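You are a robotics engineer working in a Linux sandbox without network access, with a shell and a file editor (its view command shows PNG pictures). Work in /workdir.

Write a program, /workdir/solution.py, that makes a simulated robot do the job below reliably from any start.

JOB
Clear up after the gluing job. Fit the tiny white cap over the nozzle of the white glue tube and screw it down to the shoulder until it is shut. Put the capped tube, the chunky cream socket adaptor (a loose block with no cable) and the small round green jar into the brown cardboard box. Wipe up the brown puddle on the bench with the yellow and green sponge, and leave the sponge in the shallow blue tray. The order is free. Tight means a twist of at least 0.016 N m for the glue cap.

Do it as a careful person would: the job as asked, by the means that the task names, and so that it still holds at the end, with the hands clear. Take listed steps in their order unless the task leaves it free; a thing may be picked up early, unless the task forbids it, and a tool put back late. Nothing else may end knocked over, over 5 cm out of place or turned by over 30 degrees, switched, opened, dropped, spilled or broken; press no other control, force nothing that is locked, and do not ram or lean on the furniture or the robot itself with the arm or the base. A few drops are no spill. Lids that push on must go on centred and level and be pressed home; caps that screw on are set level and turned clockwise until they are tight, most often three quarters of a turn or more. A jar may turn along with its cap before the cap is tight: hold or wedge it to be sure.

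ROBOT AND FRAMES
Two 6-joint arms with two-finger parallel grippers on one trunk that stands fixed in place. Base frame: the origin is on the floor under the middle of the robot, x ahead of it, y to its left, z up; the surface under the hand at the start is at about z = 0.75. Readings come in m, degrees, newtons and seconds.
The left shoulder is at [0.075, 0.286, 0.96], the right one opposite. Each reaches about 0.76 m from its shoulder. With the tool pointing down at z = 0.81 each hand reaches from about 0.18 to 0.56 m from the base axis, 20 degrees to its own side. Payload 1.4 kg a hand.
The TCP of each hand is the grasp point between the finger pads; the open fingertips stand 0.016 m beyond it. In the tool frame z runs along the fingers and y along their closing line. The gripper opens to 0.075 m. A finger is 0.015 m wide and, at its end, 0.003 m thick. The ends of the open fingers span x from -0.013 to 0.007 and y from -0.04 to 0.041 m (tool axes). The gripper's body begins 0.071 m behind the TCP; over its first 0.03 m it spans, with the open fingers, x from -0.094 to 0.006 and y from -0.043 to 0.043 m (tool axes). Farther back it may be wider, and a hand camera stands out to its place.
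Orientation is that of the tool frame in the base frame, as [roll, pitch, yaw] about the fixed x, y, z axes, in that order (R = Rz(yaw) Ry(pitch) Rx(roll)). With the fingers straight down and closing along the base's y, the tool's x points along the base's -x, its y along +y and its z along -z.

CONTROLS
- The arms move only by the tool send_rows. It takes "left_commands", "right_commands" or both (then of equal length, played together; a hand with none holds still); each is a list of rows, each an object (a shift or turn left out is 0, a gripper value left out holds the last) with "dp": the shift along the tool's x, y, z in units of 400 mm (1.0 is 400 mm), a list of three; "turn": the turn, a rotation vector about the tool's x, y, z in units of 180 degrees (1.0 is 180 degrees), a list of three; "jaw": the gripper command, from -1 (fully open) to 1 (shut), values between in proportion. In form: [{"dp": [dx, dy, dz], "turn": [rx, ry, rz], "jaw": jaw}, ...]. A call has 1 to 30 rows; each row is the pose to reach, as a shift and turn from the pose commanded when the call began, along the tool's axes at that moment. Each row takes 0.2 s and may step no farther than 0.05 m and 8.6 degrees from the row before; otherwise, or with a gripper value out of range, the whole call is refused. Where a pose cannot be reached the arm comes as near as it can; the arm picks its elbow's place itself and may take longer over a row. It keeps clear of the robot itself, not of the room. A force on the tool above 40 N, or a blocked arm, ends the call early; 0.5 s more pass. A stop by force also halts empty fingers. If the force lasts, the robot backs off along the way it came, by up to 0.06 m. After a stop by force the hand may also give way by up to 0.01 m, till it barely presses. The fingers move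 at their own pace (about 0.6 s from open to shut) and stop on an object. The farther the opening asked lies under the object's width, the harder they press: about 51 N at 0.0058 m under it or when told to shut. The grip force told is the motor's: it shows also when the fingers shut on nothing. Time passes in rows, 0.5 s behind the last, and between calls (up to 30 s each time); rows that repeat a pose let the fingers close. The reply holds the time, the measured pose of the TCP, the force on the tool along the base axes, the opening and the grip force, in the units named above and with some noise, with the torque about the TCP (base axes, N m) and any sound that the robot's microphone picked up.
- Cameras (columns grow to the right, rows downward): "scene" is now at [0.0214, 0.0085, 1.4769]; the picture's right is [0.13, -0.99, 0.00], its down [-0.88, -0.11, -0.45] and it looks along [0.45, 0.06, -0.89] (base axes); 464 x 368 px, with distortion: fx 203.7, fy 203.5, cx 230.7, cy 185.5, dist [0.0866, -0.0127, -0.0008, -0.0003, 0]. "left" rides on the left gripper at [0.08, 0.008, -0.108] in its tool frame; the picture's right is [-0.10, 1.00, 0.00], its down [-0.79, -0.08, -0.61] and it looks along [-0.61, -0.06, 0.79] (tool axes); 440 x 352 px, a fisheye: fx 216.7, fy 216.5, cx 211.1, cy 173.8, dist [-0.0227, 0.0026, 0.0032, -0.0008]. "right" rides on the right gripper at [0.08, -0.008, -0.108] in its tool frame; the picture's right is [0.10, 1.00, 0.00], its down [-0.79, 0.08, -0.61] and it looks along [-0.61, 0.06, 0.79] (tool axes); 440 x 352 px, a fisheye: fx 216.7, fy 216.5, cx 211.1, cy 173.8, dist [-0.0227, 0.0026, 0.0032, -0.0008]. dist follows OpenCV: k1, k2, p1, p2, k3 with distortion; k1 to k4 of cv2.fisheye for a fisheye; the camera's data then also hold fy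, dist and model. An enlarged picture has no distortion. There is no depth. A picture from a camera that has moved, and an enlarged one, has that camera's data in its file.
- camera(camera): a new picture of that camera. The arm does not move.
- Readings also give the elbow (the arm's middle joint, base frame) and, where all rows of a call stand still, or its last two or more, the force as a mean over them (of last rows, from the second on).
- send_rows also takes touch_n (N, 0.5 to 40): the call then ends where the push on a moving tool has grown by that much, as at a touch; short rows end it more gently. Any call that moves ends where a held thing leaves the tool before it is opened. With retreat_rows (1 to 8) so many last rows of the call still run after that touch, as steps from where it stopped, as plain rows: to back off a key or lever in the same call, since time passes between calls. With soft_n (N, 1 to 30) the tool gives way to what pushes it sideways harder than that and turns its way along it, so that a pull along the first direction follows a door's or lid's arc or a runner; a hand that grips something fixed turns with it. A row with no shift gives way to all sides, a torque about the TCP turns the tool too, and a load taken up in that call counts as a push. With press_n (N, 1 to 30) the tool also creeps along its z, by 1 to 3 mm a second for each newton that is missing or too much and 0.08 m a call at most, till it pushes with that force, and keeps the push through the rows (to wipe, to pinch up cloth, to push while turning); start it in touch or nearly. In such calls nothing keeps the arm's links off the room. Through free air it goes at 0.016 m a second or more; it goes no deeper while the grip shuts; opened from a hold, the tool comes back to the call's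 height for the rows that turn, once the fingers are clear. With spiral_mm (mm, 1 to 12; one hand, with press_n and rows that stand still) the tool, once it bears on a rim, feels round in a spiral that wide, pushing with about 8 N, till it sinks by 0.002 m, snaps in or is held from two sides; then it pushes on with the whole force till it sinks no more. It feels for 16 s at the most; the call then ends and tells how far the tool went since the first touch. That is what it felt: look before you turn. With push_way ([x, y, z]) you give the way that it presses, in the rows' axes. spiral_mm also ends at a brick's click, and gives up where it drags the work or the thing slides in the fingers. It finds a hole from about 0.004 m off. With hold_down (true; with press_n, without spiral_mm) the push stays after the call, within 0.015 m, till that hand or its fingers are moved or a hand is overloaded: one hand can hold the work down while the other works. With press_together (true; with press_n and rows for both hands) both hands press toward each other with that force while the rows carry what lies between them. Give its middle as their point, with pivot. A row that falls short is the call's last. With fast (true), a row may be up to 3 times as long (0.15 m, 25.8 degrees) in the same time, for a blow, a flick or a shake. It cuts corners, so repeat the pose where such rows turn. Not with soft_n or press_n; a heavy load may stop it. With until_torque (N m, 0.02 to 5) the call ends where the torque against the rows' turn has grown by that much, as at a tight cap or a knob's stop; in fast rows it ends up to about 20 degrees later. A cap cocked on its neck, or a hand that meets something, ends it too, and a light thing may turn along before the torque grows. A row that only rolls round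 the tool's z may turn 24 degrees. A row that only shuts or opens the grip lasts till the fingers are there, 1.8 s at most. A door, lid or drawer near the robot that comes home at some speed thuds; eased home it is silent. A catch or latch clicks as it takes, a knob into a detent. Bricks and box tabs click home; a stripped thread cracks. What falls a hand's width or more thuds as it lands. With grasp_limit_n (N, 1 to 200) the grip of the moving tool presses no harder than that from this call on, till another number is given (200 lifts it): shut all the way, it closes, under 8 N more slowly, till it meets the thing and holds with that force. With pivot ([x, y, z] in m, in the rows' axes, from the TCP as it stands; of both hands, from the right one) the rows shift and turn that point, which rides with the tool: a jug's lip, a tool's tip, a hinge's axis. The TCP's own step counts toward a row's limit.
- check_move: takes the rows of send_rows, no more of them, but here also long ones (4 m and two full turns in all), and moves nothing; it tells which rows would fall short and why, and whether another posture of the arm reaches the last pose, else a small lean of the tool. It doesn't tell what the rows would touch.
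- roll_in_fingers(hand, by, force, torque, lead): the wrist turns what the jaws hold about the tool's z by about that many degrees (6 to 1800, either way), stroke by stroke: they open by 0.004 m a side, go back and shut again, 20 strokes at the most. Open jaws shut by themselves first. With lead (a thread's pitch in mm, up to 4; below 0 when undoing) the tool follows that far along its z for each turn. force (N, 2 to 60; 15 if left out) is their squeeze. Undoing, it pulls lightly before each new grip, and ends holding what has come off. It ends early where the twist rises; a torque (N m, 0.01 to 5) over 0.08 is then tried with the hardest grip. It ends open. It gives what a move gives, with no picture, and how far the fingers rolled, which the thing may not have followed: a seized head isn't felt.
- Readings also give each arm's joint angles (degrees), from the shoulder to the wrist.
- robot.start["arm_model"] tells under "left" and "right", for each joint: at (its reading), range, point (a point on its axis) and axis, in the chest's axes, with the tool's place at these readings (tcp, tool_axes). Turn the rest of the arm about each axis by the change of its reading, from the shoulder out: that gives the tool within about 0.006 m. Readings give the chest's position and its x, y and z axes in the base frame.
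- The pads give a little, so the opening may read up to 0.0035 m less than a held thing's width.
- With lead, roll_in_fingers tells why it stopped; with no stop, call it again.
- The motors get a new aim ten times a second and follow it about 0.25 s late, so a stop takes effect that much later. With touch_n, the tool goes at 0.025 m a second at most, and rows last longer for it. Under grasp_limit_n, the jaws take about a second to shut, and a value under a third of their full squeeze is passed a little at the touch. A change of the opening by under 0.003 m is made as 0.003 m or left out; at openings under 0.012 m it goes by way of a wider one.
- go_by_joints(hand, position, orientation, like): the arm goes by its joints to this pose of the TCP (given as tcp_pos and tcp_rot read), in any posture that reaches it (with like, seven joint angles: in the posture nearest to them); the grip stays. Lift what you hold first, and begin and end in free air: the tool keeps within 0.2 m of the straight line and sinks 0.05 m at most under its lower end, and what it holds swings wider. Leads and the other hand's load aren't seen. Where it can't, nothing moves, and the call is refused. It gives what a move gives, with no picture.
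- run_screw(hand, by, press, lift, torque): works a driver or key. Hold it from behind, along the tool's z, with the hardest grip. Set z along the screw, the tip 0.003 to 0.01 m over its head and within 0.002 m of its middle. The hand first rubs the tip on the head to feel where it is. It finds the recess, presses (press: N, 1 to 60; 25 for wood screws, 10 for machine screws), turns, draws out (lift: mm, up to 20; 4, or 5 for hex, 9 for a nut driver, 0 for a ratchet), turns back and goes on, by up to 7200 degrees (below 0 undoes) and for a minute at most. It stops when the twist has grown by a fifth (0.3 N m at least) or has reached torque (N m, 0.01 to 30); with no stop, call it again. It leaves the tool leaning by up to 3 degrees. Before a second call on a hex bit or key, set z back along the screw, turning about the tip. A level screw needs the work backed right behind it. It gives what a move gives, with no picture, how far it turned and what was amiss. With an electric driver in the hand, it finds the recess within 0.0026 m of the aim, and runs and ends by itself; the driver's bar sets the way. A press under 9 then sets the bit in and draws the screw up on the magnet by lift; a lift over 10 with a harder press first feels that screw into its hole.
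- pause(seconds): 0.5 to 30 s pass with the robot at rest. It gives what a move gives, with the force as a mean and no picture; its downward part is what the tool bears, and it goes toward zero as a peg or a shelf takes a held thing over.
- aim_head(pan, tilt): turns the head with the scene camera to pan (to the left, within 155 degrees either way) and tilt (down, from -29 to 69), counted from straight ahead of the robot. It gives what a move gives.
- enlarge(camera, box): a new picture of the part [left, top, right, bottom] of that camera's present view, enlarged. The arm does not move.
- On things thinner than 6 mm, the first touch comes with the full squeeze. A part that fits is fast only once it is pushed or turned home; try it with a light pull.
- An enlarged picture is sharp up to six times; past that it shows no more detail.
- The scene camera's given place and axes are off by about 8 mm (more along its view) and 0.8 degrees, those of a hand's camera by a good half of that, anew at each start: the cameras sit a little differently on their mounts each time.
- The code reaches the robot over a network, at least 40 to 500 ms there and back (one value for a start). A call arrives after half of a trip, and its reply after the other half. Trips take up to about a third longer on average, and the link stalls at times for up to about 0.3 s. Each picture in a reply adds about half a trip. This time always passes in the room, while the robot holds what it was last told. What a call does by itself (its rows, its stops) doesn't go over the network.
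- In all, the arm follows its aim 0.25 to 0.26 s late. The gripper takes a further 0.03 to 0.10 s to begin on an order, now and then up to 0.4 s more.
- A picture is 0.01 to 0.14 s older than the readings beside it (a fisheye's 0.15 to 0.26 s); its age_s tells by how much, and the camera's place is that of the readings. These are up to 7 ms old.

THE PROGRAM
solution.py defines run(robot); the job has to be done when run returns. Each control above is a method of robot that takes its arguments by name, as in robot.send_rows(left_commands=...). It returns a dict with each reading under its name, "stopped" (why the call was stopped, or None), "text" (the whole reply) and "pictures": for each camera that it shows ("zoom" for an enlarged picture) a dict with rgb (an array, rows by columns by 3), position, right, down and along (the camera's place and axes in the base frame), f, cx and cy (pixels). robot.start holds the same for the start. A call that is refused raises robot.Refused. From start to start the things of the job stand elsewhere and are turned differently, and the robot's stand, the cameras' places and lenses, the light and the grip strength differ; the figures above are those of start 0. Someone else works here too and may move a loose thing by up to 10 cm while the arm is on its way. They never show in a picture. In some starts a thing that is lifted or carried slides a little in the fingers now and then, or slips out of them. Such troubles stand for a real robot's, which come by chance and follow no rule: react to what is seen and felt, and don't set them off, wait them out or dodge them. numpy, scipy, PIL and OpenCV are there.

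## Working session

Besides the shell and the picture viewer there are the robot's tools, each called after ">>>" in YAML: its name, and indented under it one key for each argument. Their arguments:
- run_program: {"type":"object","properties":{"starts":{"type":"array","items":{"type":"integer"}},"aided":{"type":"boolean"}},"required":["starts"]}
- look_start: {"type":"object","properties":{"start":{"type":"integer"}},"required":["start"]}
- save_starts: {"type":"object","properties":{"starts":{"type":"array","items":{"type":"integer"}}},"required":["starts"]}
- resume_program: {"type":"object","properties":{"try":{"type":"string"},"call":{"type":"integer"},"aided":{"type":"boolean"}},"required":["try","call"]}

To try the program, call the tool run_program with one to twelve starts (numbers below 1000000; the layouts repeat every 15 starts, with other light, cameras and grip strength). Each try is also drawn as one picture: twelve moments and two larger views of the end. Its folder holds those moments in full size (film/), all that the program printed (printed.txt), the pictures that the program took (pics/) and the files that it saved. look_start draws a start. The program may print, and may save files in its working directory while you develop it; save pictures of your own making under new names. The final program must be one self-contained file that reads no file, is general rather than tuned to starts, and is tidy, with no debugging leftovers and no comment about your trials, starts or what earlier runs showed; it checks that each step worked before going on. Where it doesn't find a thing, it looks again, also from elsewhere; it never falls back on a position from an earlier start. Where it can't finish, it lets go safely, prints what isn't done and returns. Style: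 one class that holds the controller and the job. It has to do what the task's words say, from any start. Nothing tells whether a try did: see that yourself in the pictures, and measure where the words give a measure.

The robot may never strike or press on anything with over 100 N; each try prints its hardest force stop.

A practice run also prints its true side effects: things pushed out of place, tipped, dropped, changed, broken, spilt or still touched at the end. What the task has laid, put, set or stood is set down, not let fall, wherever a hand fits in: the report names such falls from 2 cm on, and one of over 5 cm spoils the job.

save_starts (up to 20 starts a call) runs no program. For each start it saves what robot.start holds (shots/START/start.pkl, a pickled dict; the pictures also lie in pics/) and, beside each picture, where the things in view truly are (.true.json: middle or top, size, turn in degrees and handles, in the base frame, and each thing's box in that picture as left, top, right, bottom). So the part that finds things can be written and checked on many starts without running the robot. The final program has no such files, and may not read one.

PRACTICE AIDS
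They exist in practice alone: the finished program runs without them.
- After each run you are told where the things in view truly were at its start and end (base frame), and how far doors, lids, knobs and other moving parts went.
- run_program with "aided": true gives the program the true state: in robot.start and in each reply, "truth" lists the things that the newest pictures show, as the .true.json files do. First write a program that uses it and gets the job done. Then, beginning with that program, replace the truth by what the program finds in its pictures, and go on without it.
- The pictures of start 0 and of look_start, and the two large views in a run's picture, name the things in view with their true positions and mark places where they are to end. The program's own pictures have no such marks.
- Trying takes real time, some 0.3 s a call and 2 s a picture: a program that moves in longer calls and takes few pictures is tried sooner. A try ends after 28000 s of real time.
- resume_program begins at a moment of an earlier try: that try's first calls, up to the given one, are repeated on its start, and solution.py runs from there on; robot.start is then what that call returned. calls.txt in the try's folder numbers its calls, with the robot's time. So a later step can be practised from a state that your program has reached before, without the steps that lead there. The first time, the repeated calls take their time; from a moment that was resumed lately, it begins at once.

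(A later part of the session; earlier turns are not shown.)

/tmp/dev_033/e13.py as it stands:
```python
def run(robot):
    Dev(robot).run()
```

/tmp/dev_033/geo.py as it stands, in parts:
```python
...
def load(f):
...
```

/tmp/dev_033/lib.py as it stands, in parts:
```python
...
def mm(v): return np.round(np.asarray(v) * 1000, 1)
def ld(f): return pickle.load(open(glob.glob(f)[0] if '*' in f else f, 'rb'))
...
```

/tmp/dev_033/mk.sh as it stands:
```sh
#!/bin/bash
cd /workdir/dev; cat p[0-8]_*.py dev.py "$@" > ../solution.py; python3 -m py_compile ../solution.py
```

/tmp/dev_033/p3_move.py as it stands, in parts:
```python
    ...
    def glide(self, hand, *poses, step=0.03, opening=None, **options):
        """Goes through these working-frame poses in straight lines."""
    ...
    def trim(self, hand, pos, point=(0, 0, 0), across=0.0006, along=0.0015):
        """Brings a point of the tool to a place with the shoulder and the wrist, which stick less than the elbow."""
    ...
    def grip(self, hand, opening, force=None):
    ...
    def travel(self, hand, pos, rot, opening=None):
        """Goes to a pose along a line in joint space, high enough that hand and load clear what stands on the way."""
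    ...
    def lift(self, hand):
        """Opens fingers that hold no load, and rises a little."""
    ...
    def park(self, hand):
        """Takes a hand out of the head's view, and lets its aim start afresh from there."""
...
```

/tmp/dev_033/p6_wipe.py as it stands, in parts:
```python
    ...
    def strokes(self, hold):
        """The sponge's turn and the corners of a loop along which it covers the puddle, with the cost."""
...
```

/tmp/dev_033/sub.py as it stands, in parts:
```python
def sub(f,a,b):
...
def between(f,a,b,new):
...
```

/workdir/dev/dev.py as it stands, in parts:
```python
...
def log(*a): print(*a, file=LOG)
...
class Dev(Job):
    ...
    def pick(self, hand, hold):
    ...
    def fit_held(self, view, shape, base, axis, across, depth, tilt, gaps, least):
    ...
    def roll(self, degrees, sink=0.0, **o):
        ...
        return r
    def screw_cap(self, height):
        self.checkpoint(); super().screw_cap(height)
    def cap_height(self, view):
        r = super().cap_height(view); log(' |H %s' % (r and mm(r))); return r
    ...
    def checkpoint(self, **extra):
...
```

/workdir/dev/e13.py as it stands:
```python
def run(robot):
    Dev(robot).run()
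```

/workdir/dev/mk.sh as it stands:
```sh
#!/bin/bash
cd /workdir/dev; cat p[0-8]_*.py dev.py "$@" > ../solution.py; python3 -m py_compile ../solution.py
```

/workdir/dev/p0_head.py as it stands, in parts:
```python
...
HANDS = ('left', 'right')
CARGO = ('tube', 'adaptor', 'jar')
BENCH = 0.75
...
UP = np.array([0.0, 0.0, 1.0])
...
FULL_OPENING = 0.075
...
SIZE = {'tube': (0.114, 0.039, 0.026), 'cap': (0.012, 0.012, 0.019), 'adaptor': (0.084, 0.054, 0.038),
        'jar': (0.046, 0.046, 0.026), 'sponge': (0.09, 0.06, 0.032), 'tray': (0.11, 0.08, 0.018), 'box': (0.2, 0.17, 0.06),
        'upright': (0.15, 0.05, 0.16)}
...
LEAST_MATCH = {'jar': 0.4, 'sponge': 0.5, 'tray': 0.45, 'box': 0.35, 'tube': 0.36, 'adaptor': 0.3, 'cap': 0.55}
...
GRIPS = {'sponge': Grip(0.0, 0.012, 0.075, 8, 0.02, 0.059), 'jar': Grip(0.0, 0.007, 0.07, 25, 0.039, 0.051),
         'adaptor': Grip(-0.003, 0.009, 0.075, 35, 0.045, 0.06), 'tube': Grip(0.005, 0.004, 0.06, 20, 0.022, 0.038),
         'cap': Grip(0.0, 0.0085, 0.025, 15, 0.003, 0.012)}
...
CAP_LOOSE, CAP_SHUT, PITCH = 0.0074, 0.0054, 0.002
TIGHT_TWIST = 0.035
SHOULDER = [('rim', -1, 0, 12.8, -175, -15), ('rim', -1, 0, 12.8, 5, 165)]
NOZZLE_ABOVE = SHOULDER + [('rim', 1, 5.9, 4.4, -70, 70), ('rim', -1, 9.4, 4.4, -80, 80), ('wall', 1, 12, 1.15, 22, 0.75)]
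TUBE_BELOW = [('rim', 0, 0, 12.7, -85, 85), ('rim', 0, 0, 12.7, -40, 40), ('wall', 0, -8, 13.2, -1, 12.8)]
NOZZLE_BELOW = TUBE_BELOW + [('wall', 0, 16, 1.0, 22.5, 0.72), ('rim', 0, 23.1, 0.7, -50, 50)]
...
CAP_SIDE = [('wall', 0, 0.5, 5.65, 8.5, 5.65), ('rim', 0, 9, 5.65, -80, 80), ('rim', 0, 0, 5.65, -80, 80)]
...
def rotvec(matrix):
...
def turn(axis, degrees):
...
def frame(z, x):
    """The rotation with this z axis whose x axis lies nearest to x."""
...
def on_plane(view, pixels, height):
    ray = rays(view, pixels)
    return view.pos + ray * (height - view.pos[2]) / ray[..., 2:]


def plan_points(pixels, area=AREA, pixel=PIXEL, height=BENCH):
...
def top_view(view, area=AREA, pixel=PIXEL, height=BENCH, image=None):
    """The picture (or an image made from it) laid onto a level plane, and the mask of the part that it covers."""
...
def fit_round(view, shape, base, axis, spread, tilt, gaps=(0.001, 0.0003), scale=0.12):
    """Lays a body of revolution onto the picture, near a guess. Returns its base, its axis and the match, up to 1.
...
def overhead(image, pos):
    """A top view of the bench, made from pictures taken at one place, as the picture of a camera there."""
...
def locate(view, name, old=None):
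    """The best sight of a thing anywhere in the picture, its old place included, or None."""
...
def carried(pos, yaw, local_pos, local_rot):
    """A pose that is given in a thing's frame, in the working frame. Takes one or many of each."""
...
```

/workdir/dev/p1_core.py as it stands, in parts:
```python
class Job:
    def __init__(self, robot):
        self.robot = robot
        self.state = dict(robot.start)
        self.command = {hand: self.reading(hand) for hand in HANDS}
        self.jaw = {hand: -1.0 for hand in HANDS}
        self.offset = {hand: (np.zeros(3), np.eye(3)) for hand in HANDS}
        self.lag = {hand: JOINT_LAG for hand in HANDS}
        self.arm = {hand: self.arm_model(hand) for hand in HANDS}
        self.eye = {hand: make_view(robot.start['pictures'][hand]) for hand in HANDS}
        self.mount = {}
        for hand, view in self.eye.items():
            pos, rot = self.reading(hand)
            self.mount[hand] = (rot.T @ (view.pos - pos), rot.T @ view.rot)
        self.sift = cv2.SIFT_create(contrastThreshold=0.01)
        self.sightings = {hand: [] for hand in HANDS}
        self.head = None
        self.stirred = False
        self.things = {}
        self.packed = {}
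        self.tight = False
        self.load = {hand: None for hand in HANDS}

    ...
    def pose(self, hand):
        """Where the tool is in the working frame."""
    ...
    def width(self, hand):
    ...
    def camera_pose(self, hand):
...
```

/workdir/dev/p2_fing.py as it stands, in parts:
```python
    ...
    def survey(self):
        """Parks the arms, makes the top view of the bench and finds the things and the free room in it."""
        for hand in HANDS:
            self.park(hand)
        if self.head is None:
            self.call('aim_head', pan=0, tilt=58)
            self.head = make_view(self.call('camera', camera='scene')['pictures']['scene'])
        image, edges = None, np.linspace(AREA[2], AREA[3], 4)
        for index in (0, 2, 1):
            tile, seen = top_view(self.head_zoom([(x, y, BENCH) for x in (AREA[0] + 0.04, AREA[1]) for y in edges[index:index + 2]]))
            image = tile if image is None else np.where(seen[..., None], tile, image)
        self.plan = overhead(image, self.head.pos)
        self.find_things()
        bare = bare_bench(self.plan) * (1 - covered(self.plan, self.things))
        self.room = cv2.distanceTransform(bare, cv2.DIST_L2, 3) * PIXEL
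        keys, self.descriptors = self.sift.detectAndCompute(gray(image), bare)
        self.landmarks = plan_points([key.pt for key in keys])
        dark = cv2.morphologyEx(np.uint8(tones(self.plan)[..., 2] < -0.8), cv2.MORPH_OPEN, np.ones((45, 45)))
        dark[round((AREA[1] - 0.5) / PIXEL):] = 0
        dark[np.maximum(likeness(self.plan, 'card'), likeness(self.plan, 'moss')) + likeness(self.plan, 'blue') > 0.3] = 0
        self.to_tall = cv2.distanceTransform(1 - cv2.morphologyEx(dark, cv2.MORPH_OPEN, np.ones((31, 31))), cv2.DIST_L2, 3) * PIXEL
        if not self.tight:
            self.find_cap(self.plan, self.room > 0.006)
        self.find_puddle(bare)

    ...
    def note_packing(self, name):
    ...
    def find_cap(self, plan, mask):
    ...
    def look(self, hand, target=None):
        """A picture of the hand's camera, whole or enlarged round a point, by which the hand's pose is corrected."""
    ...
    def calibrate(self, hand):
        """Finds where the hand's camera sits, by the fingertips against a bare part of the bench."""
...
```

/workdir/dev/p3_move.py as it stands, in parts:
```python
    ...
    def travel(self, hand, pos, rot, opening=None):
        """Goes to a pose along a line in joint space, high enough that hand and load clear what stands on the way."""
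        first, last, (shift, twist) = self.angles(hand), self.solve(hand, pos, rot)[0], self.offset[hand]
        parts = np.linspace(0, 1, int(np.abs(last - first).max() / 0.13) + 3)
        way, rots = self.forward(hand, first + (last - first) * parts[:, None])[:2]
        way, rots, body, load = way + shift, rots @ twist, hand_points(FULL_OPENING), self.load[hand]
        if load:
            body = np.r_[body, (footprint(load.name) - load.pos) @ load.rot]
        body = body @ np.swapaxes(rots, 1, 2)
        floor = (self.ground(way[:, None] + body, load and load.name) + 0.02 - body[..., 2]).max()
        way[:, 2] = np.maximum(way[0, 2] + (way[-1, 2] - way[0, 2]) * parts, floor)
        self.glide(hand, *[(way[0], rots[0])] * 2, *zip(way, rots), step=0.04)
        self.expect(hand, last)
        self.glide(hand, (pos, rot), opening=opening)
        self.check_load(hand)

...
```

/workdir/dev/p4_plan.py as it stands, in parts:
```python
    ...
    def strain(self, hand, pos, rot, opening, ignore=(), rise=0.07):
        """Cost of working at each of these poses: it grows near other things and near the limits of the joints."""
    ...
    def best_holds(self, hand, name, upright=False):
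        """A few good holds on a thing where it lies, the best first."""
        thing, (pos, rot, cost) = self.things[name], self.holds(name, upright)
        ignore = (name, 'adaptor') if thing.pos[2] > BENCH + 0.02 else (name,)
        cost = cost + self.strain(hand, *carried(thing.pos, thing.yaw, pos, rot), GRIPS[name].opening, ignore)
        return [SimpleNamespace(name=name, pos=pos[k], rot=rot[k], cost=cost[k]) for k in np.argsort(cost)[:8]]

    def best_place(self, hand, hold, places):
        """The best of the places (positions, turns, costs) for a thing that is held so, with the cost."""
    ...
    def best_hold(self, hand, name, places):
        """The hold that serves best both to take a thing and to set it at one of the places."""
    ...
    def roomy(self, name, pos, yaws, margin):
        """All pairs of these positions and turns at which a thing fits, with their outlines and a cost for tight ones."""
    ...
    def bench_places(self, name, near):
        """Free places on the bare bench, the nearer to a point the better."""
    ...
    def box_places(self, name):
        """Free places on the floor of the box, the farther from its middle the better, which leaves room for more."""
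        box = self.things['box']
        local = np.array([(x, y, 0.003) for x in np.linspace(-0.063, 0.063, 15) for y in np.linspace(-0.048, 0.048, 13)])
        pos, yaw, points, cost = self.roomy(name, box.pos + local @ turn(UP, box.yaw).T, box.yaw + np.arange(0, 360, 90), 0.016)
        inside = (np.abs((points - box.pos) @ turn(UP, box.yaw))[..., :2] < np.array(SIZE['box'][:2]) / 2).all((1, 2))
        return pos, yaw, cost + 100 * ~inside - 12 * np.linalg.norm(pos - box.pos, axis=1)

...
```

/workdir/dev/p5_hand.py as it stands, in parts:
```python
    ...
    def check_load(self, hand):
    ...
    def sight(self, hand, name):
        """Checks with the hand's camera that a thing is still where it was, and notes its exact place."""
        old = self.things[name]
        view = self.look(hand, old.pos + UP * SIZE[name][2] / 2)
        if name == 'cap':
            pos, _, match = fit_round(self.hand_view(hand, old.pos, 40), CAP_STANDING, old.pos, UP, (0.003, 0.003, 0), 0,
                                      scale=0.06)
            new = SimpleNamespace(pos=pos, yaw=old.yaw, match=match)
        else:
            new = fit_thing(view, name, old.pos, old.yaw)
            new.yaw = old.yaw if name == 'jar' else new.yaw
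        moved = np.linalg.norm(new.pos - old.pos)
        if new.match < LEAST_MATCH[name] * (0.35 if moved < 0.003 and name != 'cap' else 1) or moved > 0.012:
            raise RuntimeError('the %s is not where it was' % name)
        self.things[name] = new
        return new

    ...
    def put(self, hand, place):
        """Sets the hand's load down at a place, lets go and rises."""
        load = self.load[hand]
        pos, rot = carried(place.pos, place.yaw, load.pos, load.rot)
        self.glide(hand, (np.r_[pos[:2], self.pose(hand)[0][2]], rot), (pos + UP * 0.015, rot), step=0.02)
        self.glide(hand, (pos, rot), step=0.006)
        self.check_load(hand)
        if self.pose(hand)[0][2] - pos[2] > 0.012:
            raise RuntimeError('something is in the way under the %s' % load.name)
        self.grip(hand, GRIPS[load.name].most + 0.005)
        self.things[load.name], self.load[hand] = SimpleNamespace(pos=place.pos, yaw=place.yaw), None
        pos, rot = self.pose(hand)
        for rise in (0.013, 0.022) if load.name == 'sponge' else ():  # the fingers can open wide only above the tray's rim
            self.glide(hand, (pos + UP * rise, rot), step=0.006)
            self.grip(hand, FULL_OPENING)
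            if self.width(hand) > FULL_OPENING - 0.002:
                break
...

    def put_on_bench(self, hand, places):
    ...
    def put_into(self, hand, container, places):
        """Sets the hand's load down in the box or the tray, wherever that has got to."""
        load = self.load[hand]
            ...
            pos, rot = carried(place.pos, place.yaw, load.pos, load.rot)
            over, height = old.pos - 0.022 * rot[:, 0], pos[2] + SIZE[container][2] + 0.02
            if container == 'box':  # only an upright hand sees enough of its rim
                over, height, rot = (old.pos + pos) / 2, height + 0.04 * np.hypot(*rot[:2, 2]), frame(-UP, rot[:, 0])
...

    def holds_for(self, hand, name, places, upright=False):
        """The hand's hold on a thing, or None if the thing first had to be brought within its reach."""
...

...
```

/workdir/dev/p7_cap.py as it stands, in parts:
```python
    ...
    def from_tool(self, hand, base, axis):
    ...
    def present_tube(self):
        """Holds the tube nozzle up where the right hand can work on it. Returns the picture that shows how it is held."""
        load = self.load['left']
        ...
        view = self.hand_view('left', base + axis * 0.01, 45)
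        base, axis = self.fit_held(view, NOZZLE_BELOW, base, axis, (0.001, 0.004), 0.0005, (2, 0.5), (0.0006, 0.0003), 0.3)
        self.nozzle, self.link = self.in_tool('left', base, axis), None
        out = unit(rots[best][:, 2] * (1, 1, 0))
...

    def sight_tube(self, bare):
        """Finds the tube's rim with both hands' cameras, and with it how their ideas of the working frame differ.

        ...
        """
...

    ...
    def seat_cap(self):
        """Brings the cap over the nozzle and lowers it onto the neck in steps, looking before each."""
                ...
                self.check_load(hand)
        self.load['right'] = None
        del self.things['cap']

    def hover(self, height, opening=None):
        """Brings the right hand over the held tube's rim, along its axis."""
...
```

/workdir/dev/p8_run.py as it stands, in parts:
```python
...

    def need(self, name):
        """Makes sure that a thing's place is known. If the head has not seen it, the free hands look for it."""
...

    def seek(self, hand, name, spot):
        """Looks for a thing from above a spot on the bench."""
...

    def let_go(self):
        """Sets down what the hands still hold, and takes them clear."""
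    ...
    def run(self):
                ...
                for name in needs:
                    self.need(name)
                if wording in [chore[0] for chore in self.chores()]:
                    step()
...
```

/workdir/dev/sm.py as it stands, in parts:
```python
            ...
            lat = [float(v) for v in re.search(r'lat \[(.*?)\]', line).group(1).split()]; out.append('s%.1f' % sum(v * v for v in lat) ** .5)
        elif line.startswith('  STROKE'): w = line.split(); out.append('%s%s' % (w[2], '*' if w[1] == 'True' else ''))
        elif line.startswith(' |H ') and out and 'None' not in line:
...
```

View /tmp/a.png

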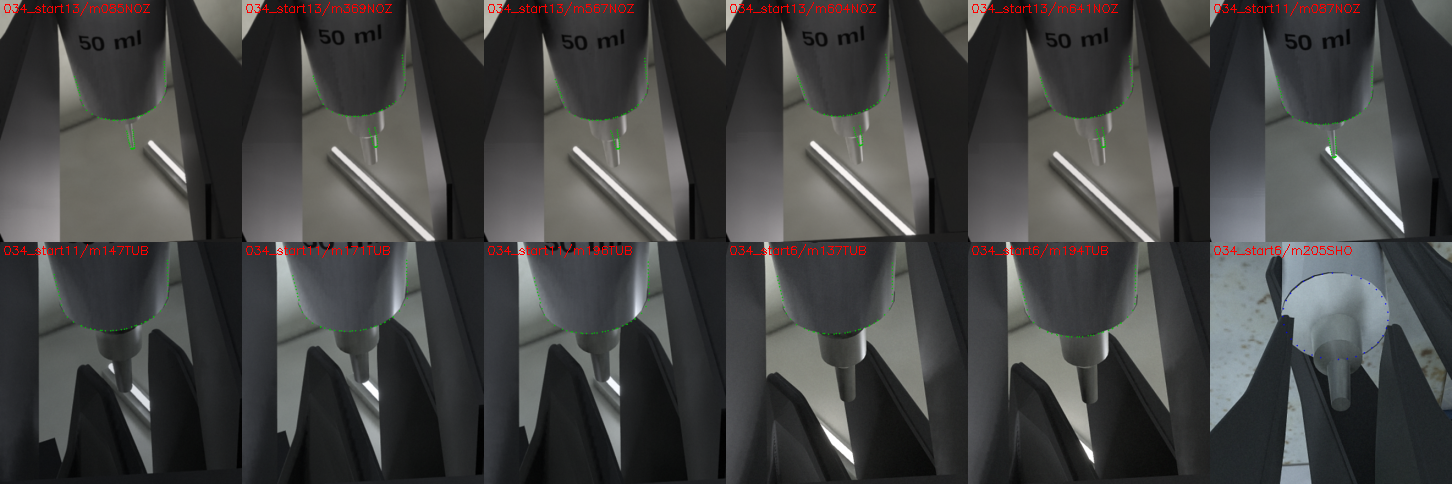

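```bash
cd /workdir/runs; sed -n '/PICK right adaptor/,/^SURVEY/p' 034_start5/log.txt | grep -v TEXT | cut -c1-160 | head -50
```

```text
PICK right adaptor cost 0.7 z [ 0.  0. -1.] x [-1.  0.  0.]
#269 516s send r 25 at [489.1 -81.6 842.8] F [-6.0, -3.9, -0.2] w 0.0199 0.0  
#270 518s send r 1 at [490.4 -81.2 842.9] F [-2.9, -0.8, -0.6] w 0.0749 0.1  
  reg right 339 [ -7.3 -22.8  -1.8] change [-0.2 -1.1 -0.2] [-0.1  0.   0. ]
  sight adaptor [-0.9 -0.2  0. ] -0.5 q0.62
#272 522s send r 2 at [490.5 -83.  817.7] F [1.0, 1.0, 2.1] w 0.0749 0.0  
  reg right 254 [ -7.6 -22.6  -1.9] change [-0.3  0.2 -0. ] [ 0.1  0.1 -0. ]
  sight adaptor [ 0.  -0.1  0. ] 0.3 q0.56
#274 526s send r 5 at [491.  -81.9 775.3] F [-0.5, 0.2, 2.2] w 0.0749 0.1  
#275 528s send r 3 at [487.8 -83.7 770.7] F [2.8, 0.9, 0.5] w 0.0536 34.4  {'grasp_limit_n': 35}
#276 530s send r 3 at [486.5 -85.3 792.1] F [-0.1, 0.3, -3.4] w 0.0536 34.7  
  truth adaptor [0.495, -0.065, 0.79] yaw 90.0 tilt 1 [0.77, 0.809]
#277 535s send r 23 at [399.3 -62.  794. ] F [7.2, 5.9, -2.0] w 0.0539 30.9  
#278 536s send r 1 at [397.6 -60.8 793.8] F [-6.9, -4.5, 1.2] w 0.0546 0.7  
  reg right 151 [ -8.7 -13.4  -3.2] change [ 0.7  0.5 -0.5] [ 0.1  0.2 -0. ]
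PUT right adaptor [400. -60. 750.] 60 cost 0.4
#280 540s send r 2 at [398.8 -60.  792.7] F [2.2, 2.2, 5.0] w 0.0536 35.4  
#281 541s send r 4 at [398.7 -59.8 792. ] F [4.7, 4.6, 11.5] w 0.0536 35.4  
SETBACK #281 ['<lambda>', 'pack', 'holds_for', 'put_on_bench', 'put', 'put'] something is in the way under the adaptor
#282 543s send r 4 at [398.7 -59.8 830.6] F [-5.8, -3.6, -2.2] w 0.0536 35.2  
#283 546s send r 8 at [399.1 -81.5 793.7] F [7.5, 6.4, -4.1] w 0.0536 35.3  
#284 546s send r 1 at [397.4 -81.5 793.9] F [-6.0, -3.4, 1.2] w 0.0536 34.8  
  reg right 124 [-11.  -14.   -2.4] change [-0.6  0.  -0.8] [-0.1  0.  -0.1]
PUT right adaptor [400. -80. 750.] 90 cost 0.4
#286 550s send r 2 at [398.8 -80.5 792.8] F [3.4, 3.2, 6.2] w 0.0536 35.1  
#287 552s send r 4 at [398.8 -80.4 791.9] F [2.6, 2.2, 11.6] w 0.0536 34.8  
#288 554s send r 3 at [398.  -80.5 793.6] F [-1.9, -0.6, -0.4] w 0.0686 0.0  
#289 556s send r 4 at [397.9 -80.  834.9] F [-1.4, -0.9, -2.9] w 0.0686 0.1  
#290 562s send r 25 at [ 218.9 -500.3 1001.5] F [5.1, -2.7, 3.1] w 0.0686 0.1  
#291 562s send r 1 at [ 219.7 -500.5  998.8] F [0.1, -2.3, 1.9] w 0.0686 0.0  
#292 564s go_b r 0 at [ 219.5 -500.5  998.9] F [-0.1, 0.0, -0.1] w 0.0686 0.0  
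#293 565s send l 1 at [ 219.9  470.2 1001.1] F [0.5, 1.9, 2.4] w 0.043 0.0  
checkpoint 293
SURVEY #296 7s jar 511,50 -10 q0.87 spo 465,-417 154 q0.87 tra 464,-417 154 q0.73 box 386,352 174 q0.87 tub 431,356 263 q0.00 ada 399,-79 90 q0.62 wet 0 packed 
```

```bash
cd /workdir/dev; cat > t10.py <<'E'
from lib import *
import time
def restore(path):
    j=Job.__new__(Job); j.__dict__.update(ld(path)[0]); return j
for s in (6,10,8):
    f=sorted(glob.glob('/workdir/runs/034_start%d/cp*.pkl'%s))[-1 if s!=8 else -3]; j=restore(f)
    print(f[14:],{n:(mm(t.pos[:2]),round(t.yaw)) for n,t in j.things.items() if n in('jar','box','tube','adaptor')})
    pos,yaw,cost=j.box_places('jar'); print(len(pos),cost.min(), mm(pos[cost.argmin()]))
    t0=time.time()
    for h in j.best_holds('left','jar'):
        p=j.best_place('left',h,(pos,yaw,cost-cost.min())); print('  %.1f'%h.cost,h.rot[:,2].round(2),'place %.1f'%p.cost,mm(p.pos),round(p.yaw))
    print(time.time()-t0)
E
python3 t10.py
```

```text
034_start6/cp431.pkl {'jar': (array([380.,  80.]), 0), 'box': (array([432.5, 322. ]), 129), 'adaptor': (array([383. , 335.5]), 37), 'tube': (array([454.4, 281.9]), 399)}
34 -0.38860882658085916 [430.5 401.2 753. ]
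  0.0 [ 0.  0. -1.] place 5.0 [436.1 394.2 753. ] 399
  0.0 [ 0.  0. -1.] place 4.4 [441.8 387.2 753. ] 399
  0.0 [ 0.  0. -1.] place 3.6 [436.1 394.2 753. ] 309
  0.0 [ 0.  0. -1.] place 3.0 [436.1 394.2 753. ] 219
  0.0 [ 0.  0. -1.] place 4.7 [452.4 361.1 753. ] 129
  0.0 [ 0.  0. -1.] place 2.4 [436.1 394.2 753. ] 309
  0.0 [ 0.  0. -1.] place 4.3 [430.5 401.2 753. ] 309
  0.0 [ 0.  0. -1.] place 4.3 [436.1 394.2 753. ] 399
0.22805118560791016
034_start10/cp452.pkl {'jar': (array([380., 140.]), 0), 'box': (array([459. , 344.7]), 94), 'adaptor': (array([437.3, 314.3]), 184), 'tube': (array([448.1, 389.1]), 364)}
28 0.09341987996472612 [510.9 284.9 753. ]
  0.0 [ 0.  0. -1.] place 8.2 [510.9 284.9 753. ] 94
  0.0 [ 0.  0. -1.] place 8.0 [510.9 284.9 753. ] 184
  0.0 [ 0.  0. -1.] place 4.1 [509.2 311.9 753. ] 94
  0.0 [ 0.  0. -1.] place 8.2 [510.9 284.9 753. ] 274
  0.0 [ 0.  0. -1.] place 4.1 [509.2 311.9 753. ] 274
  0.0 [ 0.  0. -1.] place 4.8 [509.8 302.9 753. ] 364
  0.0 [ 0.  0. -1.] place 7.1 [510.3 293.9 753. ] 364
  0.0 [ 0.  0. -1.] place 3.9 [510.3 293.9 753. ] 94
0.21853160858154297
034_start8/cp311.pkl {'jar': (array([513.6,  18. ]), -19), 'box': (array([414.1, 291.1]), 153), 'adaptor': (array([435.3, 253.4]), 423), 'tube': (array([370.4, 304.4]), 423)}
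28 0.2181490680755791 [492.  305.3 753. ]
  0.5 [ 0.06 -0.03 -1.  ] place 3.8 [468.  317.5 753. ] 153
  0.5 [ 0.13  0.09 -0.99] place 4.8 [468.  317.5 753. ] 153
  0.6 [ 0.09 -0.13 -0.99] place 1.8 [460.  321.6 753. ] 153
  0.6 [ 0.07  0.12 -0.99] place 5.3 [476.  313.5 753. ] 153
  0.8 [ 0.14  0.24 -0.96] place 5.2 [468.  317.5 753. ] 153
  0.9 [ 0.05 -0.27 -0.96] place 2.5 [460.  321.6 753. ] 153
  0.9 [ 0.07  0.01 -1.  ] place 1.2 [460.  321.6 753. ] 153
  1.0 [ 0.2   0.21 -0.96] place 8.4 [443.9 329.8 753. ] 153
0.22413253784179688
```

```bash
cd /workdir/dev; cat > /tmp/ed.py <<'E'
from sub import *
sub('p4_plan.py',"np.argsort(cost)[:8]]","np.argsort(cost)[:20]]")
sub('p4_plan.py',"""        pos, yaw, points, cost = self.roomy(name, box.pos + local @ turn(UP, box.yaw).T, box.yaw + np.arange(0, 360, 90), 0.016)
""","""        yaws = box.yaw + np.arange(0, 360, 30 if name == 'jar' else 90)
        pos, yaw, points, cost = self.roomy(name, box.pos + local @ turn(UP, box.yaw).T, yaws, 0.016)
""")
between('p5_hand.py','    def holds_for(',None,'''    def within_reach(self, hand, name, upright=False):
        """Whether the hand can take a thing where it lies. If not, either hand moves it to where it can."""
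        hold = self.best_holds(hand, name, upright)[0]
        if hold.cost < 2.2:
            return True
        pos, yaw, cost = self.bench_places(name, np.r_[self.things[name].pos[:2], BENCH])
        taking = [self.strain(hand, *carried(pos, yaw, *local), GRIPS[name].opening, (name,))
                  for local in list(zip(*self.holds(name, True)[:2]))[:2]]
        cost = cost + 2 * np.min(taking, 0)
        best = np.argsort(cost)[:250]
        places = pos[best], yaw[best], cost[best]
        holds = {helper: self.best_hold(helper, name, places) for helper in HANDS}
        helper = min(HANDS, key=lambda helper: holds[helper].cost)
        if hold.cost < min(holds[helper].cost, 10):
            return True
        self.pick(helper, holds[helper])
        self.put_on_bench(helper, places)
        return False

    def pack(self, name):
        """Puts a thing into the box."""
        if not self.load['left']:
            if not self.within_reach('left', name):
                return
            self.pick('left', self.best_hold('left', name, self.box_places(name)))
        self.put_into('left', 'box', lambda: self.box_places(name))
        self.note_packing(name)
''')
sub('p5_hand.py',"if self.pose(hand)[0][2] - pos[2] > 0.012:","if self.pose(hand)[0][2] - pos[2] > 0.024:  # more than the load can have slid in the fingers")
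sub('p5_hand.py',"""CAP_STANDING, old.pos, UP, (0.003, 0.003, 0), 0,
                                      scale=0.06)""","""CAP_STANDING, old.pos, UP, (0.003, 0.003, 0), 0,
                                      scale=0.06)""")
sub('p5_hand.py',"""        if new.match < LEAST_MATCH[name] * (0.35 if moved < 0.003 and name != 'cap' else 1) or moved > 0.012:""",
"""        near, lenience = (0.002, 0.6) if name == 'cap' else (0.003, 0.35)
        if new.match < LEAST_MATCH[name] * (lenience if moved < near else 1) or moved > 0.012:""")
sub('p3_move.py',"+ 0.02 - body[..., 2]).max()","+ 0.028 - body[..., 2]).max()")
sub('p5_hand.py',"pos[2] + SIZE[container][2] + 0.02\n","pos[2] + SIZE[container][2] + 0.025\n")

# screwing
between('p7_cap.py','    def cap_height(',None,'''    def cap_stands_proud(self, view):
        """Whether a picture of the left camera plainly shows a gap between the cap and the shoulder."""
        base, axis = self.from_tool('left', *self.nozzle)
        spread = frame(axis, view.rot[:, 0]).T * [[0.0007], [0.00001], [0.002]]
        mouth, _, match = fit_round(view, CAP_SIDE, base + axis * CAP_LOOSE, axis, spread, 0.5, (0.0006, 0.0002))
        return match > 0.6 and -0.0004 < (mouth - base) @ axis - CAP_LOOSE < 0.002

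    def face_cap(self):
        """Brings the open right fingers to either side of the cap's cone. Returns the left camera's picture."""
        point = self.cap[0] * (1, 1, 0) + UP * (CONE_HOLD + PITCH * np.clip(self.to_turn / 360, 0, 1))
        for _ in range(4):
            _, below, rim, _ = self.sight_tube(False)
            pos, rot = self.pose('right')
            far = np.linalg.norm(pos + rot @ point - rim) > 0.003
            if far:
                self.glide('right', (rim - rot @ point, rot), step=0.01)
            self.trim('right', rim, point, along=0.001)
            if not far:
                break
        return below

    def take_cone(self):
        """Grips the cap's cone, whose width there tells how far the right camera is out in depth."""
        for _ in range(4):
            self.grip('right', 0, 35)
            excess = self.width('right') - CONE_WIDTH
            self.link = self.link[0] - self.camera_pose('right')[1][:, 2] * np.clip(excess, -0.002, 0.005), self.link[1]
            if -0.0025 < excess < 0.004:
                return
            self.grip('right', CAP_OPENING)
            self.face_cap()
        self.to_turn = None
        raise RuntimeError('the cap is not on the nozzle')

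    def screw_cap(self):
        """Turns the cap, stroke by stroke, until it is down and the twist has stopped it three times there."""
        start, stops = self.pose('right')[1] @ turn(UP, -25), 0
        for stroke in range(16):
            before = self.pose('right')[1]
            stopped = self.roll(75 if stroke else 50, 0.0005, until_torque=TIGHT_TWIST * (1 if self.to_turn < 120 else 2))
            self.to_turn -= np.degrees(rotvec(before.T @ self.pose('right')[1])[2])
            stops = stops + (1 if self.to_turn < 60 else 0.4) if stopped else max(stops - 1, 0)
            self.check_load('left')
            self.grip('right', CAP_OPENING)
            self.roll(np.degrees(rotvec(self.pose('right')[1].T @ start)[2]))
            below = self.face_cap()
            if stops >= 3 and not self.cap_stands_proud(below):
                return
            self.take_cone()
        raise RuntimeError('the cap does not get tight')

    def close_tube(self):
        if self.to_turn is None:
            self.seek('cap')
        if not all(self.within_reach(hand, name, True) for hand, name in zip(HANDS, ('tube', 'cap')) if name in self.things):
            return
        self.pick('left', self.best_holds('left', 'tube', True)[0])
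        self.present_tube()
        if 'cap' in self.things:
            self.pick('right', self.best_holds('right', 'cap', True)[0])
            self.seat_cap()
        else:  # a cap that is nowhere on the bench is felt for on the nozzle
            self.cap, self.to_turn = (UP * (CONE_HOLD - CAP_SHUT), -UP), self.to_turn or 360
            self.hover(0.075, CAP_OPENING)
            self.face_cap()
            self.take_cone()
        self.screw_cap()
        self.tight = True
        self.lift('right')
        self.park('right')
        del self.things['upright']
        self.pack('tube')
''')
sub('p7_cap.py',"""        self.load['right'] = None
        del self.things['cap']
""","""        self.load['right'], self.to_turn = None, 360
        del self.things['cap']
""")
sub('p7_cap.py','Holds the tube nozzle up where the right hand can work on it. Returns the picture that shows how it is held.','Holds the tube nozzle up where the right hand can work on it, and looks how it sits in the fingers.')
sub('p7_cap.py',"""        return view

    def sight_tube""","""
    def sight_tube""")
sub('p7_cap.py',"""        base, axis = self.fit_held(view, NOZZLE_BELOW, base, axis, (0.001, 0.004), 0.0005, (2, 0.5), (0.0006, 0.0003), 0.3)
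""","""        shape = NOZZLE_BELOW if 'cap' in self.things else TUBE_BELOW
        base, axis = self.fit_held(view, shape, base, axis, (0.001, 0.004), 0.0005, (2, 0.5), (0.0006, 0.0003), 0.3)
""")
sub('p0_head.py',"TIGHT_TWIST = 0.035\n","""# From the TCP to the tube's rim while the fingers hold the shut cap by its cone, and their opening then and between strokes.
CONE_HOLD, CONE_WIDTH, CAP_OPENING = 0.034, 0.0064, 0.034
TIGHT_TWIST = 0.035
""")
sub('p1_core.py',"        self.tight = False\n","        self.to_turn = None\n        self.tight = False\n")
sub('p2_fing.py',"if not self.tight:\n            self.find_cap","if self.to_turn is None:\n            self.find_cap")
between('p8_run.py','    def need(','    def let_go(','''    def seek(self, name):
        """Looks with the hands' cameras, from several places, for a thing that the head has not seen."""
        for hand, side in (('right', -0.12), ('right', -0.36), ('left', 0.12), ('left', 0.36)):
            if name in self.things:
                break
            if not self.sightings[hand]:
                self.calibrate(hand)
            spot = np.array([0.44, side, BENCH])
            self.travel(hand, spot + UP * 0.17, frame(-UP, (0, side, 0)), FULL_OPENING)
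            view = self.look(hand, spot)
            if name == 'cap':
                image, seen = top_view(view)
                self.find_cap(overhead(image, view.pos), cv2.erode(np.uint8(seen), np.ones((41, 41))) * (self.room > 0.006))
            elif thing := locate(view, name):
                self.things[name] = thing
                if name in CARGO:
                    self.note_packing(name)
            if name in self.things or abs(side) > 0.3:
                self.park(hand)

''')
sub('p8_run.py',"""                    self.need(name)
""","""                    self.seek(name)
                    if name not in self.things:
                        raise RuntimeError('the %s is not found' % name)
""")
between('dev.py',"    def seek(self","    def let_go(self):","    def seek(self, name):\n        known = name in self.things; super().seek(name)\n        if not known: log('SEEK', name, name in self.things)\n")
between('dev.py',"    def screw_cap(self","    def seek(self","""    def screw_cap(self):
        self.checkpoint(); super().screw_cap()
    def face_cap(self):
        view = super().face_cap()
        base, axis = self.from_tool('left', *self.nozzle)
        spread = frame(axis, view.rot[:, 0]).T * [[0.0007], [0.00001], [0.002]]
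        mouth, _, match = fit_round(view, CAP_SIDE, base + axis * CAP_LOOSE, axis, spread, 0.5, (0.0006, 0.0002))
        log(' |H %s q%.2f' % (mm((mouth - base) @ axis) if match > 0.6 else None, match)); return view
""")
sub('sm.py',"out.append('%s%s' % (w[2], '*' if w[1] == 'True' else ''))","out.append('w%s:%s%s' % (w[4], w[2], '*' if w[1] == 'True' else ''))")
E
PYTHONPATH=$PYTHONPATH:. python3 /tmp/ed.py && ./mk.sh e13.py; python3 t10.py | grep -v '^  [0-9]'; grep -n 'holds_for\|self.need\|cap_height' p*_*.py dev.py
```

```text
034_start6/cp431.pkl {'jar': (array([380.,  80.]), 0), 'box': (array([432.5, 322. ]), 129), 'adaptor': (array([383. , 335.5]), 37), 'tube': (array([454.4, 281.9]), 399)}
102 -0.38860882658085916 [430.5 401.2 753. ]
0.5806684494018555
034_start10/cp452.pkl {'jar': (array([380., 140.]), 0), 'box': (array([459. , 344.7]), 94), 'adaptor': (array([437.3, 314.3]), 184), 'tube': (array([448.1, 389.1]), 364)}
84 0.09341987996472612 [510.9 284.9 753. ]
0.5286526679992676
034_start8/cp311.pkl {'jar': (array([513.6,  18. ]), -19), 'box': (array([414.1, 291.1]), 153), 'adaptor': (array([435.3, 253.4]), 423), 'tube': (array([370.4, 304.4]), 423)}
84 0.2181490680755791 [492.  305.3 753. ]
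0.5269653797149658
```

```bash
cd /workdir/dev; sed -i 's/self.to_turn or 360/360 if self.to_turn is None else self.to_turn/' p7_cap.py; ./mk.sh e13.py
```

```text
(no output)
```

>>> run_program:
  starts: [13,11,9,6,10,12]
  aided: true

```text
start 13: the program ran to its end; ended at 495 s after 378 calls; force stops 0; side effects: none; picture: runs/035_start13/film.png
truly, at the start (base frame, m): screen glue tube middle [0.45, -0.058, 0.796], turned 89.0 degrees; box for repaired phones middle [0.372, 0.37, 0.78], turned -16.0 degrees; cream socket adaptor middle [0.45, -0.064, 0.769], turned 90.0 degrees; flux jar middle [0.47, 0.07, 0.762], turned 90.0 degrees; sponge middle [0.386, -0.241, 0.766]; parts tray top [0.419, -0.391, 0.751], turned -45.0 degrees; green flux lid middle [0.47, 0.07, 0.771], turned 90.0 degrees; parts tray middle [0.419, -0.391, 0.759], turned -43.0 degrees; yellow screwdriver middle [0.563, -0.178, 0.756], turned 87.0 degrees; hot air station flex middle [0.563, -0.032, 0.757]; hot air heat knob middle [0.519, -0.402, 0.808], turned to -0.0 degrees (shut -120.0, open 120.0); hot air station plug middle [0.56, 0.2, 0.783], turned 90.0 degrees; red screwdriver middle [0.586, -0.188, 0.756], turned 98.0 degrees; grey phone battery middle [0.595, 0.05, 0.753], turned 172.0 degrees; hot air switch middle [0.524, -0.445, 0.807], turned to 12.0 degrees (shut 12.0, open -12.0); charging hub plug middle [0.56, 0.297, 0.783], turned 90.0 degrees
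truly, at the end (base frame, m): screen glue tube middle [0.322, 0.367, 0.761], turned -107.0 degrees; box for repaired phones middle [0.372, 0.37, 0.78], turned -16.0 degrees; cream socket adaptor middle [0.399, 0.387, 0.772], turned 163.0 degrees; flux jar middle [0.397, 0.325, 0.765], turned -106.0 degrees; sponge middle [0.423, -0.391, 0.768]; parts tray top [0.419, -0.391, 0.751], turned -45.0 degrees; glue cap middle [0.339, 0.425, 0.769], turned -175.0 degrees; green flux lid middle [0.397, 0.325, 0.774], turned -106.0 degrees; parts tray middle [0.419, -0.391, 0.759], turned -43.0 degrees; hot air heat knob middle [0.519, -0.402, 0.808], turned to 0.0 degrees (shut -120.0, open 120.0); soldering station plug middle [0.56, 0.491, 0.783], turned 90.0 degrees; black phone charger middle [0.56, 0.394, 0.792], turned 90.0 degrees; hot air station middle [0.595, -0.416, 0.817], turned -90.0 degrees; charging hub plug middle [0.56, 0.297, 0.783], turned 90.0 degrees
truly, parts that move: hot air heat knob turns from -120 (shut) to 120 (open) degrees: -0 at the start, -0 to -0 on the way, 0 at the end; hot air switch turns from 12 (shut) to -12 (open) degrees: 12 at the start, 12 to 12 on the way, 12 at the end; soldering station switch turns from 12 (shut) to -12 (open) degrees: 12 at the start, 12 to 12 on the way, 12 at the end; iron heat knob turns from -120 (shut) to 120 (open) degrees: 0 at the start, 0 to 0 on the way, 0 at the end

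start 11: the program ran to its end; ended at 664 s after 540 calls; force stops 0; side effects: none; picture: runs/035_start11/film.png
truly, at the start (base frame, m): screen glue tube middle [0.45, -0.059, 0.796], turned 89.0 degrees; box for repaired phones middle [0.386, 0.237, 0.78], turned -121.0 degrees; cream socket adaptor middle [0.45, -0.064, 0.769], turned 90.0 degrees; flux jar middle [0.47, 0.07, 0.762], turned 90.0 degrees; sponge middle [0.289, -0.311, 0.766]; parts tray top [0.429, -0.399, 0.751], turned 58.0 degrees; green flux lid middle [0.47, 0.07, 0.771], turned 90.0 degrees; parts tray middle [0.429, -0.399, 0.759], turned 60.0 degrees; hot air heat knob middle [0.519, -0.402, 0.808], turned to -0.0 degrees (shut -120.0, open 120.0); yellow screwdriver middle [0.563, -0.178, 0.756], turned 87.0 degrees; hot air switch middle [0.524, -0.445, 0.807], turned to 12.0 degrees (shut 12.0, open -12.0); red screwdriver middle [0.586, -0.188, 0.756], turned 98.0 degrees; hot air station middle [0.595, -0.416, 0.817], turned -90.0 degrees; hot air station flex middle [0.563, -0.032, 0.757]; hot air station plug middle [0.56, 0.2, 0.783], turned 90.0 degrees; hot air handpiece middle [0.634, -0.338, 0.795], turned -180.0 degrees
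truly, at the end (base frame, m): screen glue tube middle [0.347, 0.207, 0.761], turned 148.0 degrees; box for repaired phones middle [0.386, 0.237, 0.78], turned -121.0 degrees; cream socket adaptor middle [0.374, 0.285, 0.772], turned 148.0 degrees; flux jar middle [0.442, 0.257, 0.765], turned 12.0 degrees; sponge middle [0.427, -0.398, 0.768]; parts tray top [0.428, -0.399, 0.751], turned 58.0 degrees; parts tray middle [0.428, -0.399, 0.759], turned 60.0 degrees; hot air heat knob middle [0.519, -0.402, 0.808], turned to -0.0 degrees (shut -120.0, open 120.0); green flux lid middle [0.442, 0.257, 0.774], turned 12.0 degrees; soldering station plug middle [0.56, 0.491, 0.783], turned 90.0 degrees; black phone charger middle [0.56, 0.394, 0.792], turned 90.0 degrees; glue cap middle [0.399, 0.175, 0.769], turned 69.0 degrees; charging hub plug middle [0.56, 0.297, 0.783], turned 90.0 degrees; hot air station middle [0.595, -0.416, 0.817], turned -90.0 degrees
truly, parts that move: hot air heat knob turns from -120 (shut) to 120 (open) degrees: -0 at the start, -0 to -0 on the way, -0 at the end; hot air switch turns from 12 (shut) to -12 (open) degrees: 12 at the start, 12 to 12 on the way, 12 at the end; soldering station switch turns from 12 (shut) to -12 (open) degrees: 12 at the start, 12 to 12 on the way, 12 at the end

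start 9: the program ran to its end; ended at 627 s after 388 calls; force stops 0; side effects: none; picture: runs/035_start9/film.png
truly, at the start (base frame, m): screen glue tube middle [0.55, -0.059, 0.796], turned 89.0 degrees; box for repaired phones middle [0.496, 0.306, 0.78], turned -8.0 degrees; cream socket adaptor middle [0.55, -0.064, 0.769], turned 90.0 degrees; flux jar middle [0.57, 0.07, 0.762], turned 90.0 degrees; sponge middle [0.455, -0.369, 0.766]; parts tray top [0.57, -0.29, 0.751], turned 88.0 degrees; parts tray middle [0.57, -0.29, 0.759], turned 90.0 degrees; green flux lid middle [0.57, 0.07, 0.771], turned 90.0 degrees; hot air heat knob middle [0.619, -0.402, 0.808], turned to -0.0 degrees (shut -120.0, open 120.0); yellow screwdriver middle [0.663, -0.178, 0.756], turned 87.0 degrees; red screwdriver middle [0.686, -0.188, 0.756], turned 98.0 degrees
truly, at the end (base frame, m): screen glue tube middle [0.545, 0.311, 0.761], turned 80.0 degrees; box for repaired phones middle [0.496, 0.306, 0.78], turned -8.0 degrees; cream socket adaptor middle [0.465, 0.337, 0.772], turned 83.0 degrees; flux jar middle [0.464, 0.264, 0.765], turned -161.0 degrees; sponge middle [0.569, -0.284, 0.768]; parts tray top [0.57, -0.287, 0.751], turned 88.0 degrees; green flux lid middle [0.464, 0.264, 0.774], turned -161.0 degrees; glue cap middle [0.535, 0.251, 0.769], turned -7.0 degrees; hot air heat knob middle [0.619, -0.402, 0.808], turned to -0.0 degrees (shut -120.0, open 120.0)
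truly, parts that move: hot air heat knob turns from -120 (shut) to 120 (open) degrees: -0 at the start, -0 to -0 on the way, -0 at the end; hot air switch turns from 12 (shut) to -12 (open) degrees: 12 at the start, 12 to 12 on the way, 12 at the end; iron heat knob turns from -120 (shut) to 120 (open) degrees: 0 at the start, 0 to 0 on the way, 0 at the end

start 6: the program ran to its end; ended at 465 s after 329 calls; force stops 0; side effects: none; picture: runs/035_start6/film.png
truly, at the start (base frame, m): screen glue tube middle [0.5, -0.059, 0.796], turned 89.0 degrees; box for repaired phones middle [0.424, 0.316, 0.78], turned -52.0 degrees; cream socket adaptor middle [0.5, -0.064, 0.769], turned 90.0 degrees; flux jar middle [0.52, 0.07, 0.762], turned 90.0 degrees; sponge middle [0.408, -0.378, 0.766]; parts tray top [0.506, -0.236, 0.751], turned -173.0 degrees; green flux lid middle [0.52, 0.07, 0.771], turned 90.0 degrees; parts tray middle [0.506, -0.236, 0.759], turned -171.0 degrees; hot air heat knob middle [0.569, -0.402, 0.808], turned to -0.0 degrees (shut -120.0, open 120.0); yellow screwdriver middle [0.613, -0.178, 0.756], turned 87.0 degrees; hot air station plug middle [0.61, 0.2, 0.783], turned 90.0 degrees; hot air station flex middle [0.613, -0.032, 0.757]; red screwdriver middle [0.636, -0.188, 0.756], turned 98.0 degrees; grey phone battery middle [0.645, 0.05, 0.753], turned 172.0 degrees
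truly, at the end (base frame, m): screen glue tube middle [0.437, 0.276, 0.761], turned -141.0 degrees; box for repaired phones middle [0.424, 0.316, 0.78], turned -52.0 degrees; cream socket adaptor middle [0.374, 0.329, 0.772], turned -143.0 degrees; flux jar middle [0.432, 0.379, 0.765], turned -174.0 degrees; sponge middle [0.5, -0.241, 0.768]; parts tray top [0.505, -0.238, 0.751], turned -173.0 degrees; green flux lid middle [0.432, 0.379, 0.774], turned -174.0 degrees; glue cap middle [0.484, 0.315, 0.769], turned 127.0 degrees; hot air heat knob middle [0.569, -0.402, 0.808], turned to -0.0 degrees (shut -120.0, open 120.0)
truly, parts that move: hot air heat knob turns from -120 (shut) to 120 (open) degrees: -0 at the start, -0 to -0 on the way, -0 at the end; hot air switch turns from 12 (shut) to -12 (open) degrees: 12 at the start, 12 to 12 on the way, 12 at the end; iron heat knob turns from -120 (shut) to 120 (open) degrees: 0 at the start, 0 to 0 on the way, 0 at the end

start 10: the program ran to its end; ended at 789 s after 605 calls; force stops 0; side effects: none; picture: runs/035_start10/film.png
truly, at the start (base frame, m): screen glue tube middle [0.5, -0.059, 0.796], turned 89.0 degrees; box for repaired phones middle [0.465, 0.361, 0.78], turned 94.0 degrees; cream socket adaptor middle [0.5, -0.064, 0.769], turned 90.0 degrees; flux jar middle [0.52, 0.07, 0.762], turned 90.0 degrees; sponge middle [0.413, -0.347, 0.766]; parts tray top [0.52, -0.29, 0.751], turned 88.0 degrees; green flux lid middle [0.52, 0.07, 0.771], turned 90.0 degrees; parts tray middle [0.52, -0.29, 0.759], turned 90.0 degrees; hot air heat knob middle [0.569, -0.402, 0.808], turned to -0.0 degrees (shut -120.0, open 120.0); hot air station plug middle [0.61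, 0.2, 0.783], turned 90.0 degrees; yellow screwdriver middle [0.613, -0.178, 0.756], turned 87.0 degrees; hot air station flex middle [0.613, -0.032, 0.757]
truly, at the end (base frame, m): screen glue tube middle [0.447, 0.405, 0.761], turned -177.0 degrees; box for repaired phones middle [0.465, 0.361, 0.78], turned 94.0 degrees; cream socket adaptor middle [0.492, 0.333, 0.772], turned 95.0 degrees; flux jar middle [0.425, 0.323, 0.765], turned 99.0 degrees; sponge middle [0.518, -0.287, 0.768]; parts tray top [0.52, -0.29, 0.751], turned 88.0 degrees; green flux lid middle [0.425, 0.323, 0.774], turned 99.0 degrees; glue cap middle [0.508, 0.409, 0.769], turned 108.0 degrees; hot air heat knob middle [0.569, -0.402, 0.808], turned to -0.0 degrees (shut -120.0, open 120.0); parts tray middle [0.52, -0.29, 0.759], turned 90.0 degrees; soldering station plug middle [0.61, 0.491, 0.783], turned 90.0 degrees; black phone charger middle [0.61, 0.394, 0.792], turned 90.0 degrees
truly, parts that move: hot air heat knob turns from -120 (shut) to 120 (open) degrees: -0 at the start, -0 to -0 on the way, -0 at the end; hot air switch turns from 12 (shut) to -12 (open) degrees: 12 at the start, 12 to 12 on the way, 12 at the end; iron heat knob turns from -120 (shut) to 120 (open) degrees: 0 at the start, 0 to 0 on the way, 0 at the end; soldering station switch turns from 12 (shut) to -12 (open) degrees: 12 at the start, 12 to 12 on the way, 12 at the end
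Setback: the tube or its cap is not seen where it should be
Setback: the adaptor is not where it was
Setback: the left hand stopped: stopped in row 4 (left hand): the held thing left the tool; the commanded pose is now the measured one

start 12: the program ran to its end; ended at 728 s after 505 calls; force stops 0; side effects: flux/cap is still touched; done box is still touched; picture: runs/035_start12/film.png
truly, at the start (base frame, m): screen glue tube middle [0.45, -0.109, 0.796], turned 89.0 degrees; box for repaired phones middle [0.344, 0.188, 0.78], turned 70.0 degrees; cream socket adaptor middle [0.45, -0.114, 0.769], turned 90.0 degrees; flux jar middle [0.47, 0.02, 0.762], turned 90.0 degrees; sponge middle [0.337, -0.417, 0.766]; parts tray top [0.47, -0.34, 0.751], turned 88.0 degrees; glue cap middle [0.45, -0.22, 0.76], turned 90.0 degrees; parts tray middle [0.47, -0.34, 0.759], turned 90.0 degrees; black phone charger middle [0.56, 0.344, 0.792], turned 90.0 degrees; soldering station plug middle [0.56, 0.441, 0.783], turned 90.0 degrees; hot air heat knob middle [0.519, -0.452, 0.808], turned to -0.0 degrees (shut -120.0, open 120.0); charging hub plug middle [0.56, 0.247, 0.783], turned 90.0 degrees; yellow screwdriver middle [0.563, -0.228, 0.756], turned 87.0 degrees; hot air switch middle [0.524, -0.495, 0.807], turned to 12.0 degrees (shut 12.0, open -12.0); red screwdriver middle [0.586, -0.238, 0.756], turned 98.0 degrees; soldering station flex middle [0.619, 0.493, 0.766]
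truly, at the end (base frame, m): screen glue tube middle [0.316, 0.154, 0.761], turned 158.0 degrees; box for repaired phones middle [0.345, 0.192, 0.78], turned 70.0 degrees; cream socket adaptor middle [0.335, 0.234, 0.772], turned -17.0 degrees; flux jar middle [0.402, 0.23, 0.79], turned -51.0 degrees; sponge middle [0.471, -0.337, 0.768]; parts tray top [0.471, -0.34, 0.751], turned 88.0 degrees; green flux lid middle [0.402, 0.23, 0.799], turned -51.0 degrees; glue cap middle [0.373, 0.132, 0.769], turned -145.0 degrees; charging hub plug middle [0.56, 0.247, 0.783], turned 90.0 degrees; hot air station plug middle [0.56, 0.15, 0.783], turned 90.0 degrees; black phone charger middle [0.56, 0.344, 0.792], turned 90.0 degrees; soldering station plug middle [0.56, 0.441, 0.783], turned 90.0 degrees; grey phone battery middle [0.595, 0.0, 0.753], turned 172.0 degrees; soldering station flex middle [0.619, 0.493, 0.766]; hot air station flex middle [0.563, -0.082, 0.757]; hot air heat knob middle [0.519, -0.452, 0.808], turned to -0.0 degrees (shut -120.0, open 120.0)
truly, parts that move: hot air heat knob turns from -120 (shut) to 120 (open) degrees: -0 at the start, -0 to -0 on the way, -0 at the end; hot air switch turns from 12 (shut) to -12 (open) degrees: 12 at the start, 12 to 12 on the way, 12 at the end; iron heat knob turns from -120 (shut) to 120 (open) degrees: 0 at the start, 0 to 0 on the way, 0 at the end; soldering station switch turns from 12 (shut) to -12 (open) degrees: 12 at the start, 12 to 12 on the way, 12 at the end
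Setback: something is in the way under the jar
Setback: something is in the way under the jar
Setback: something is in the way under the jar
Setback: something is in the way under the jar
Setback: something is in the way under the jar
```

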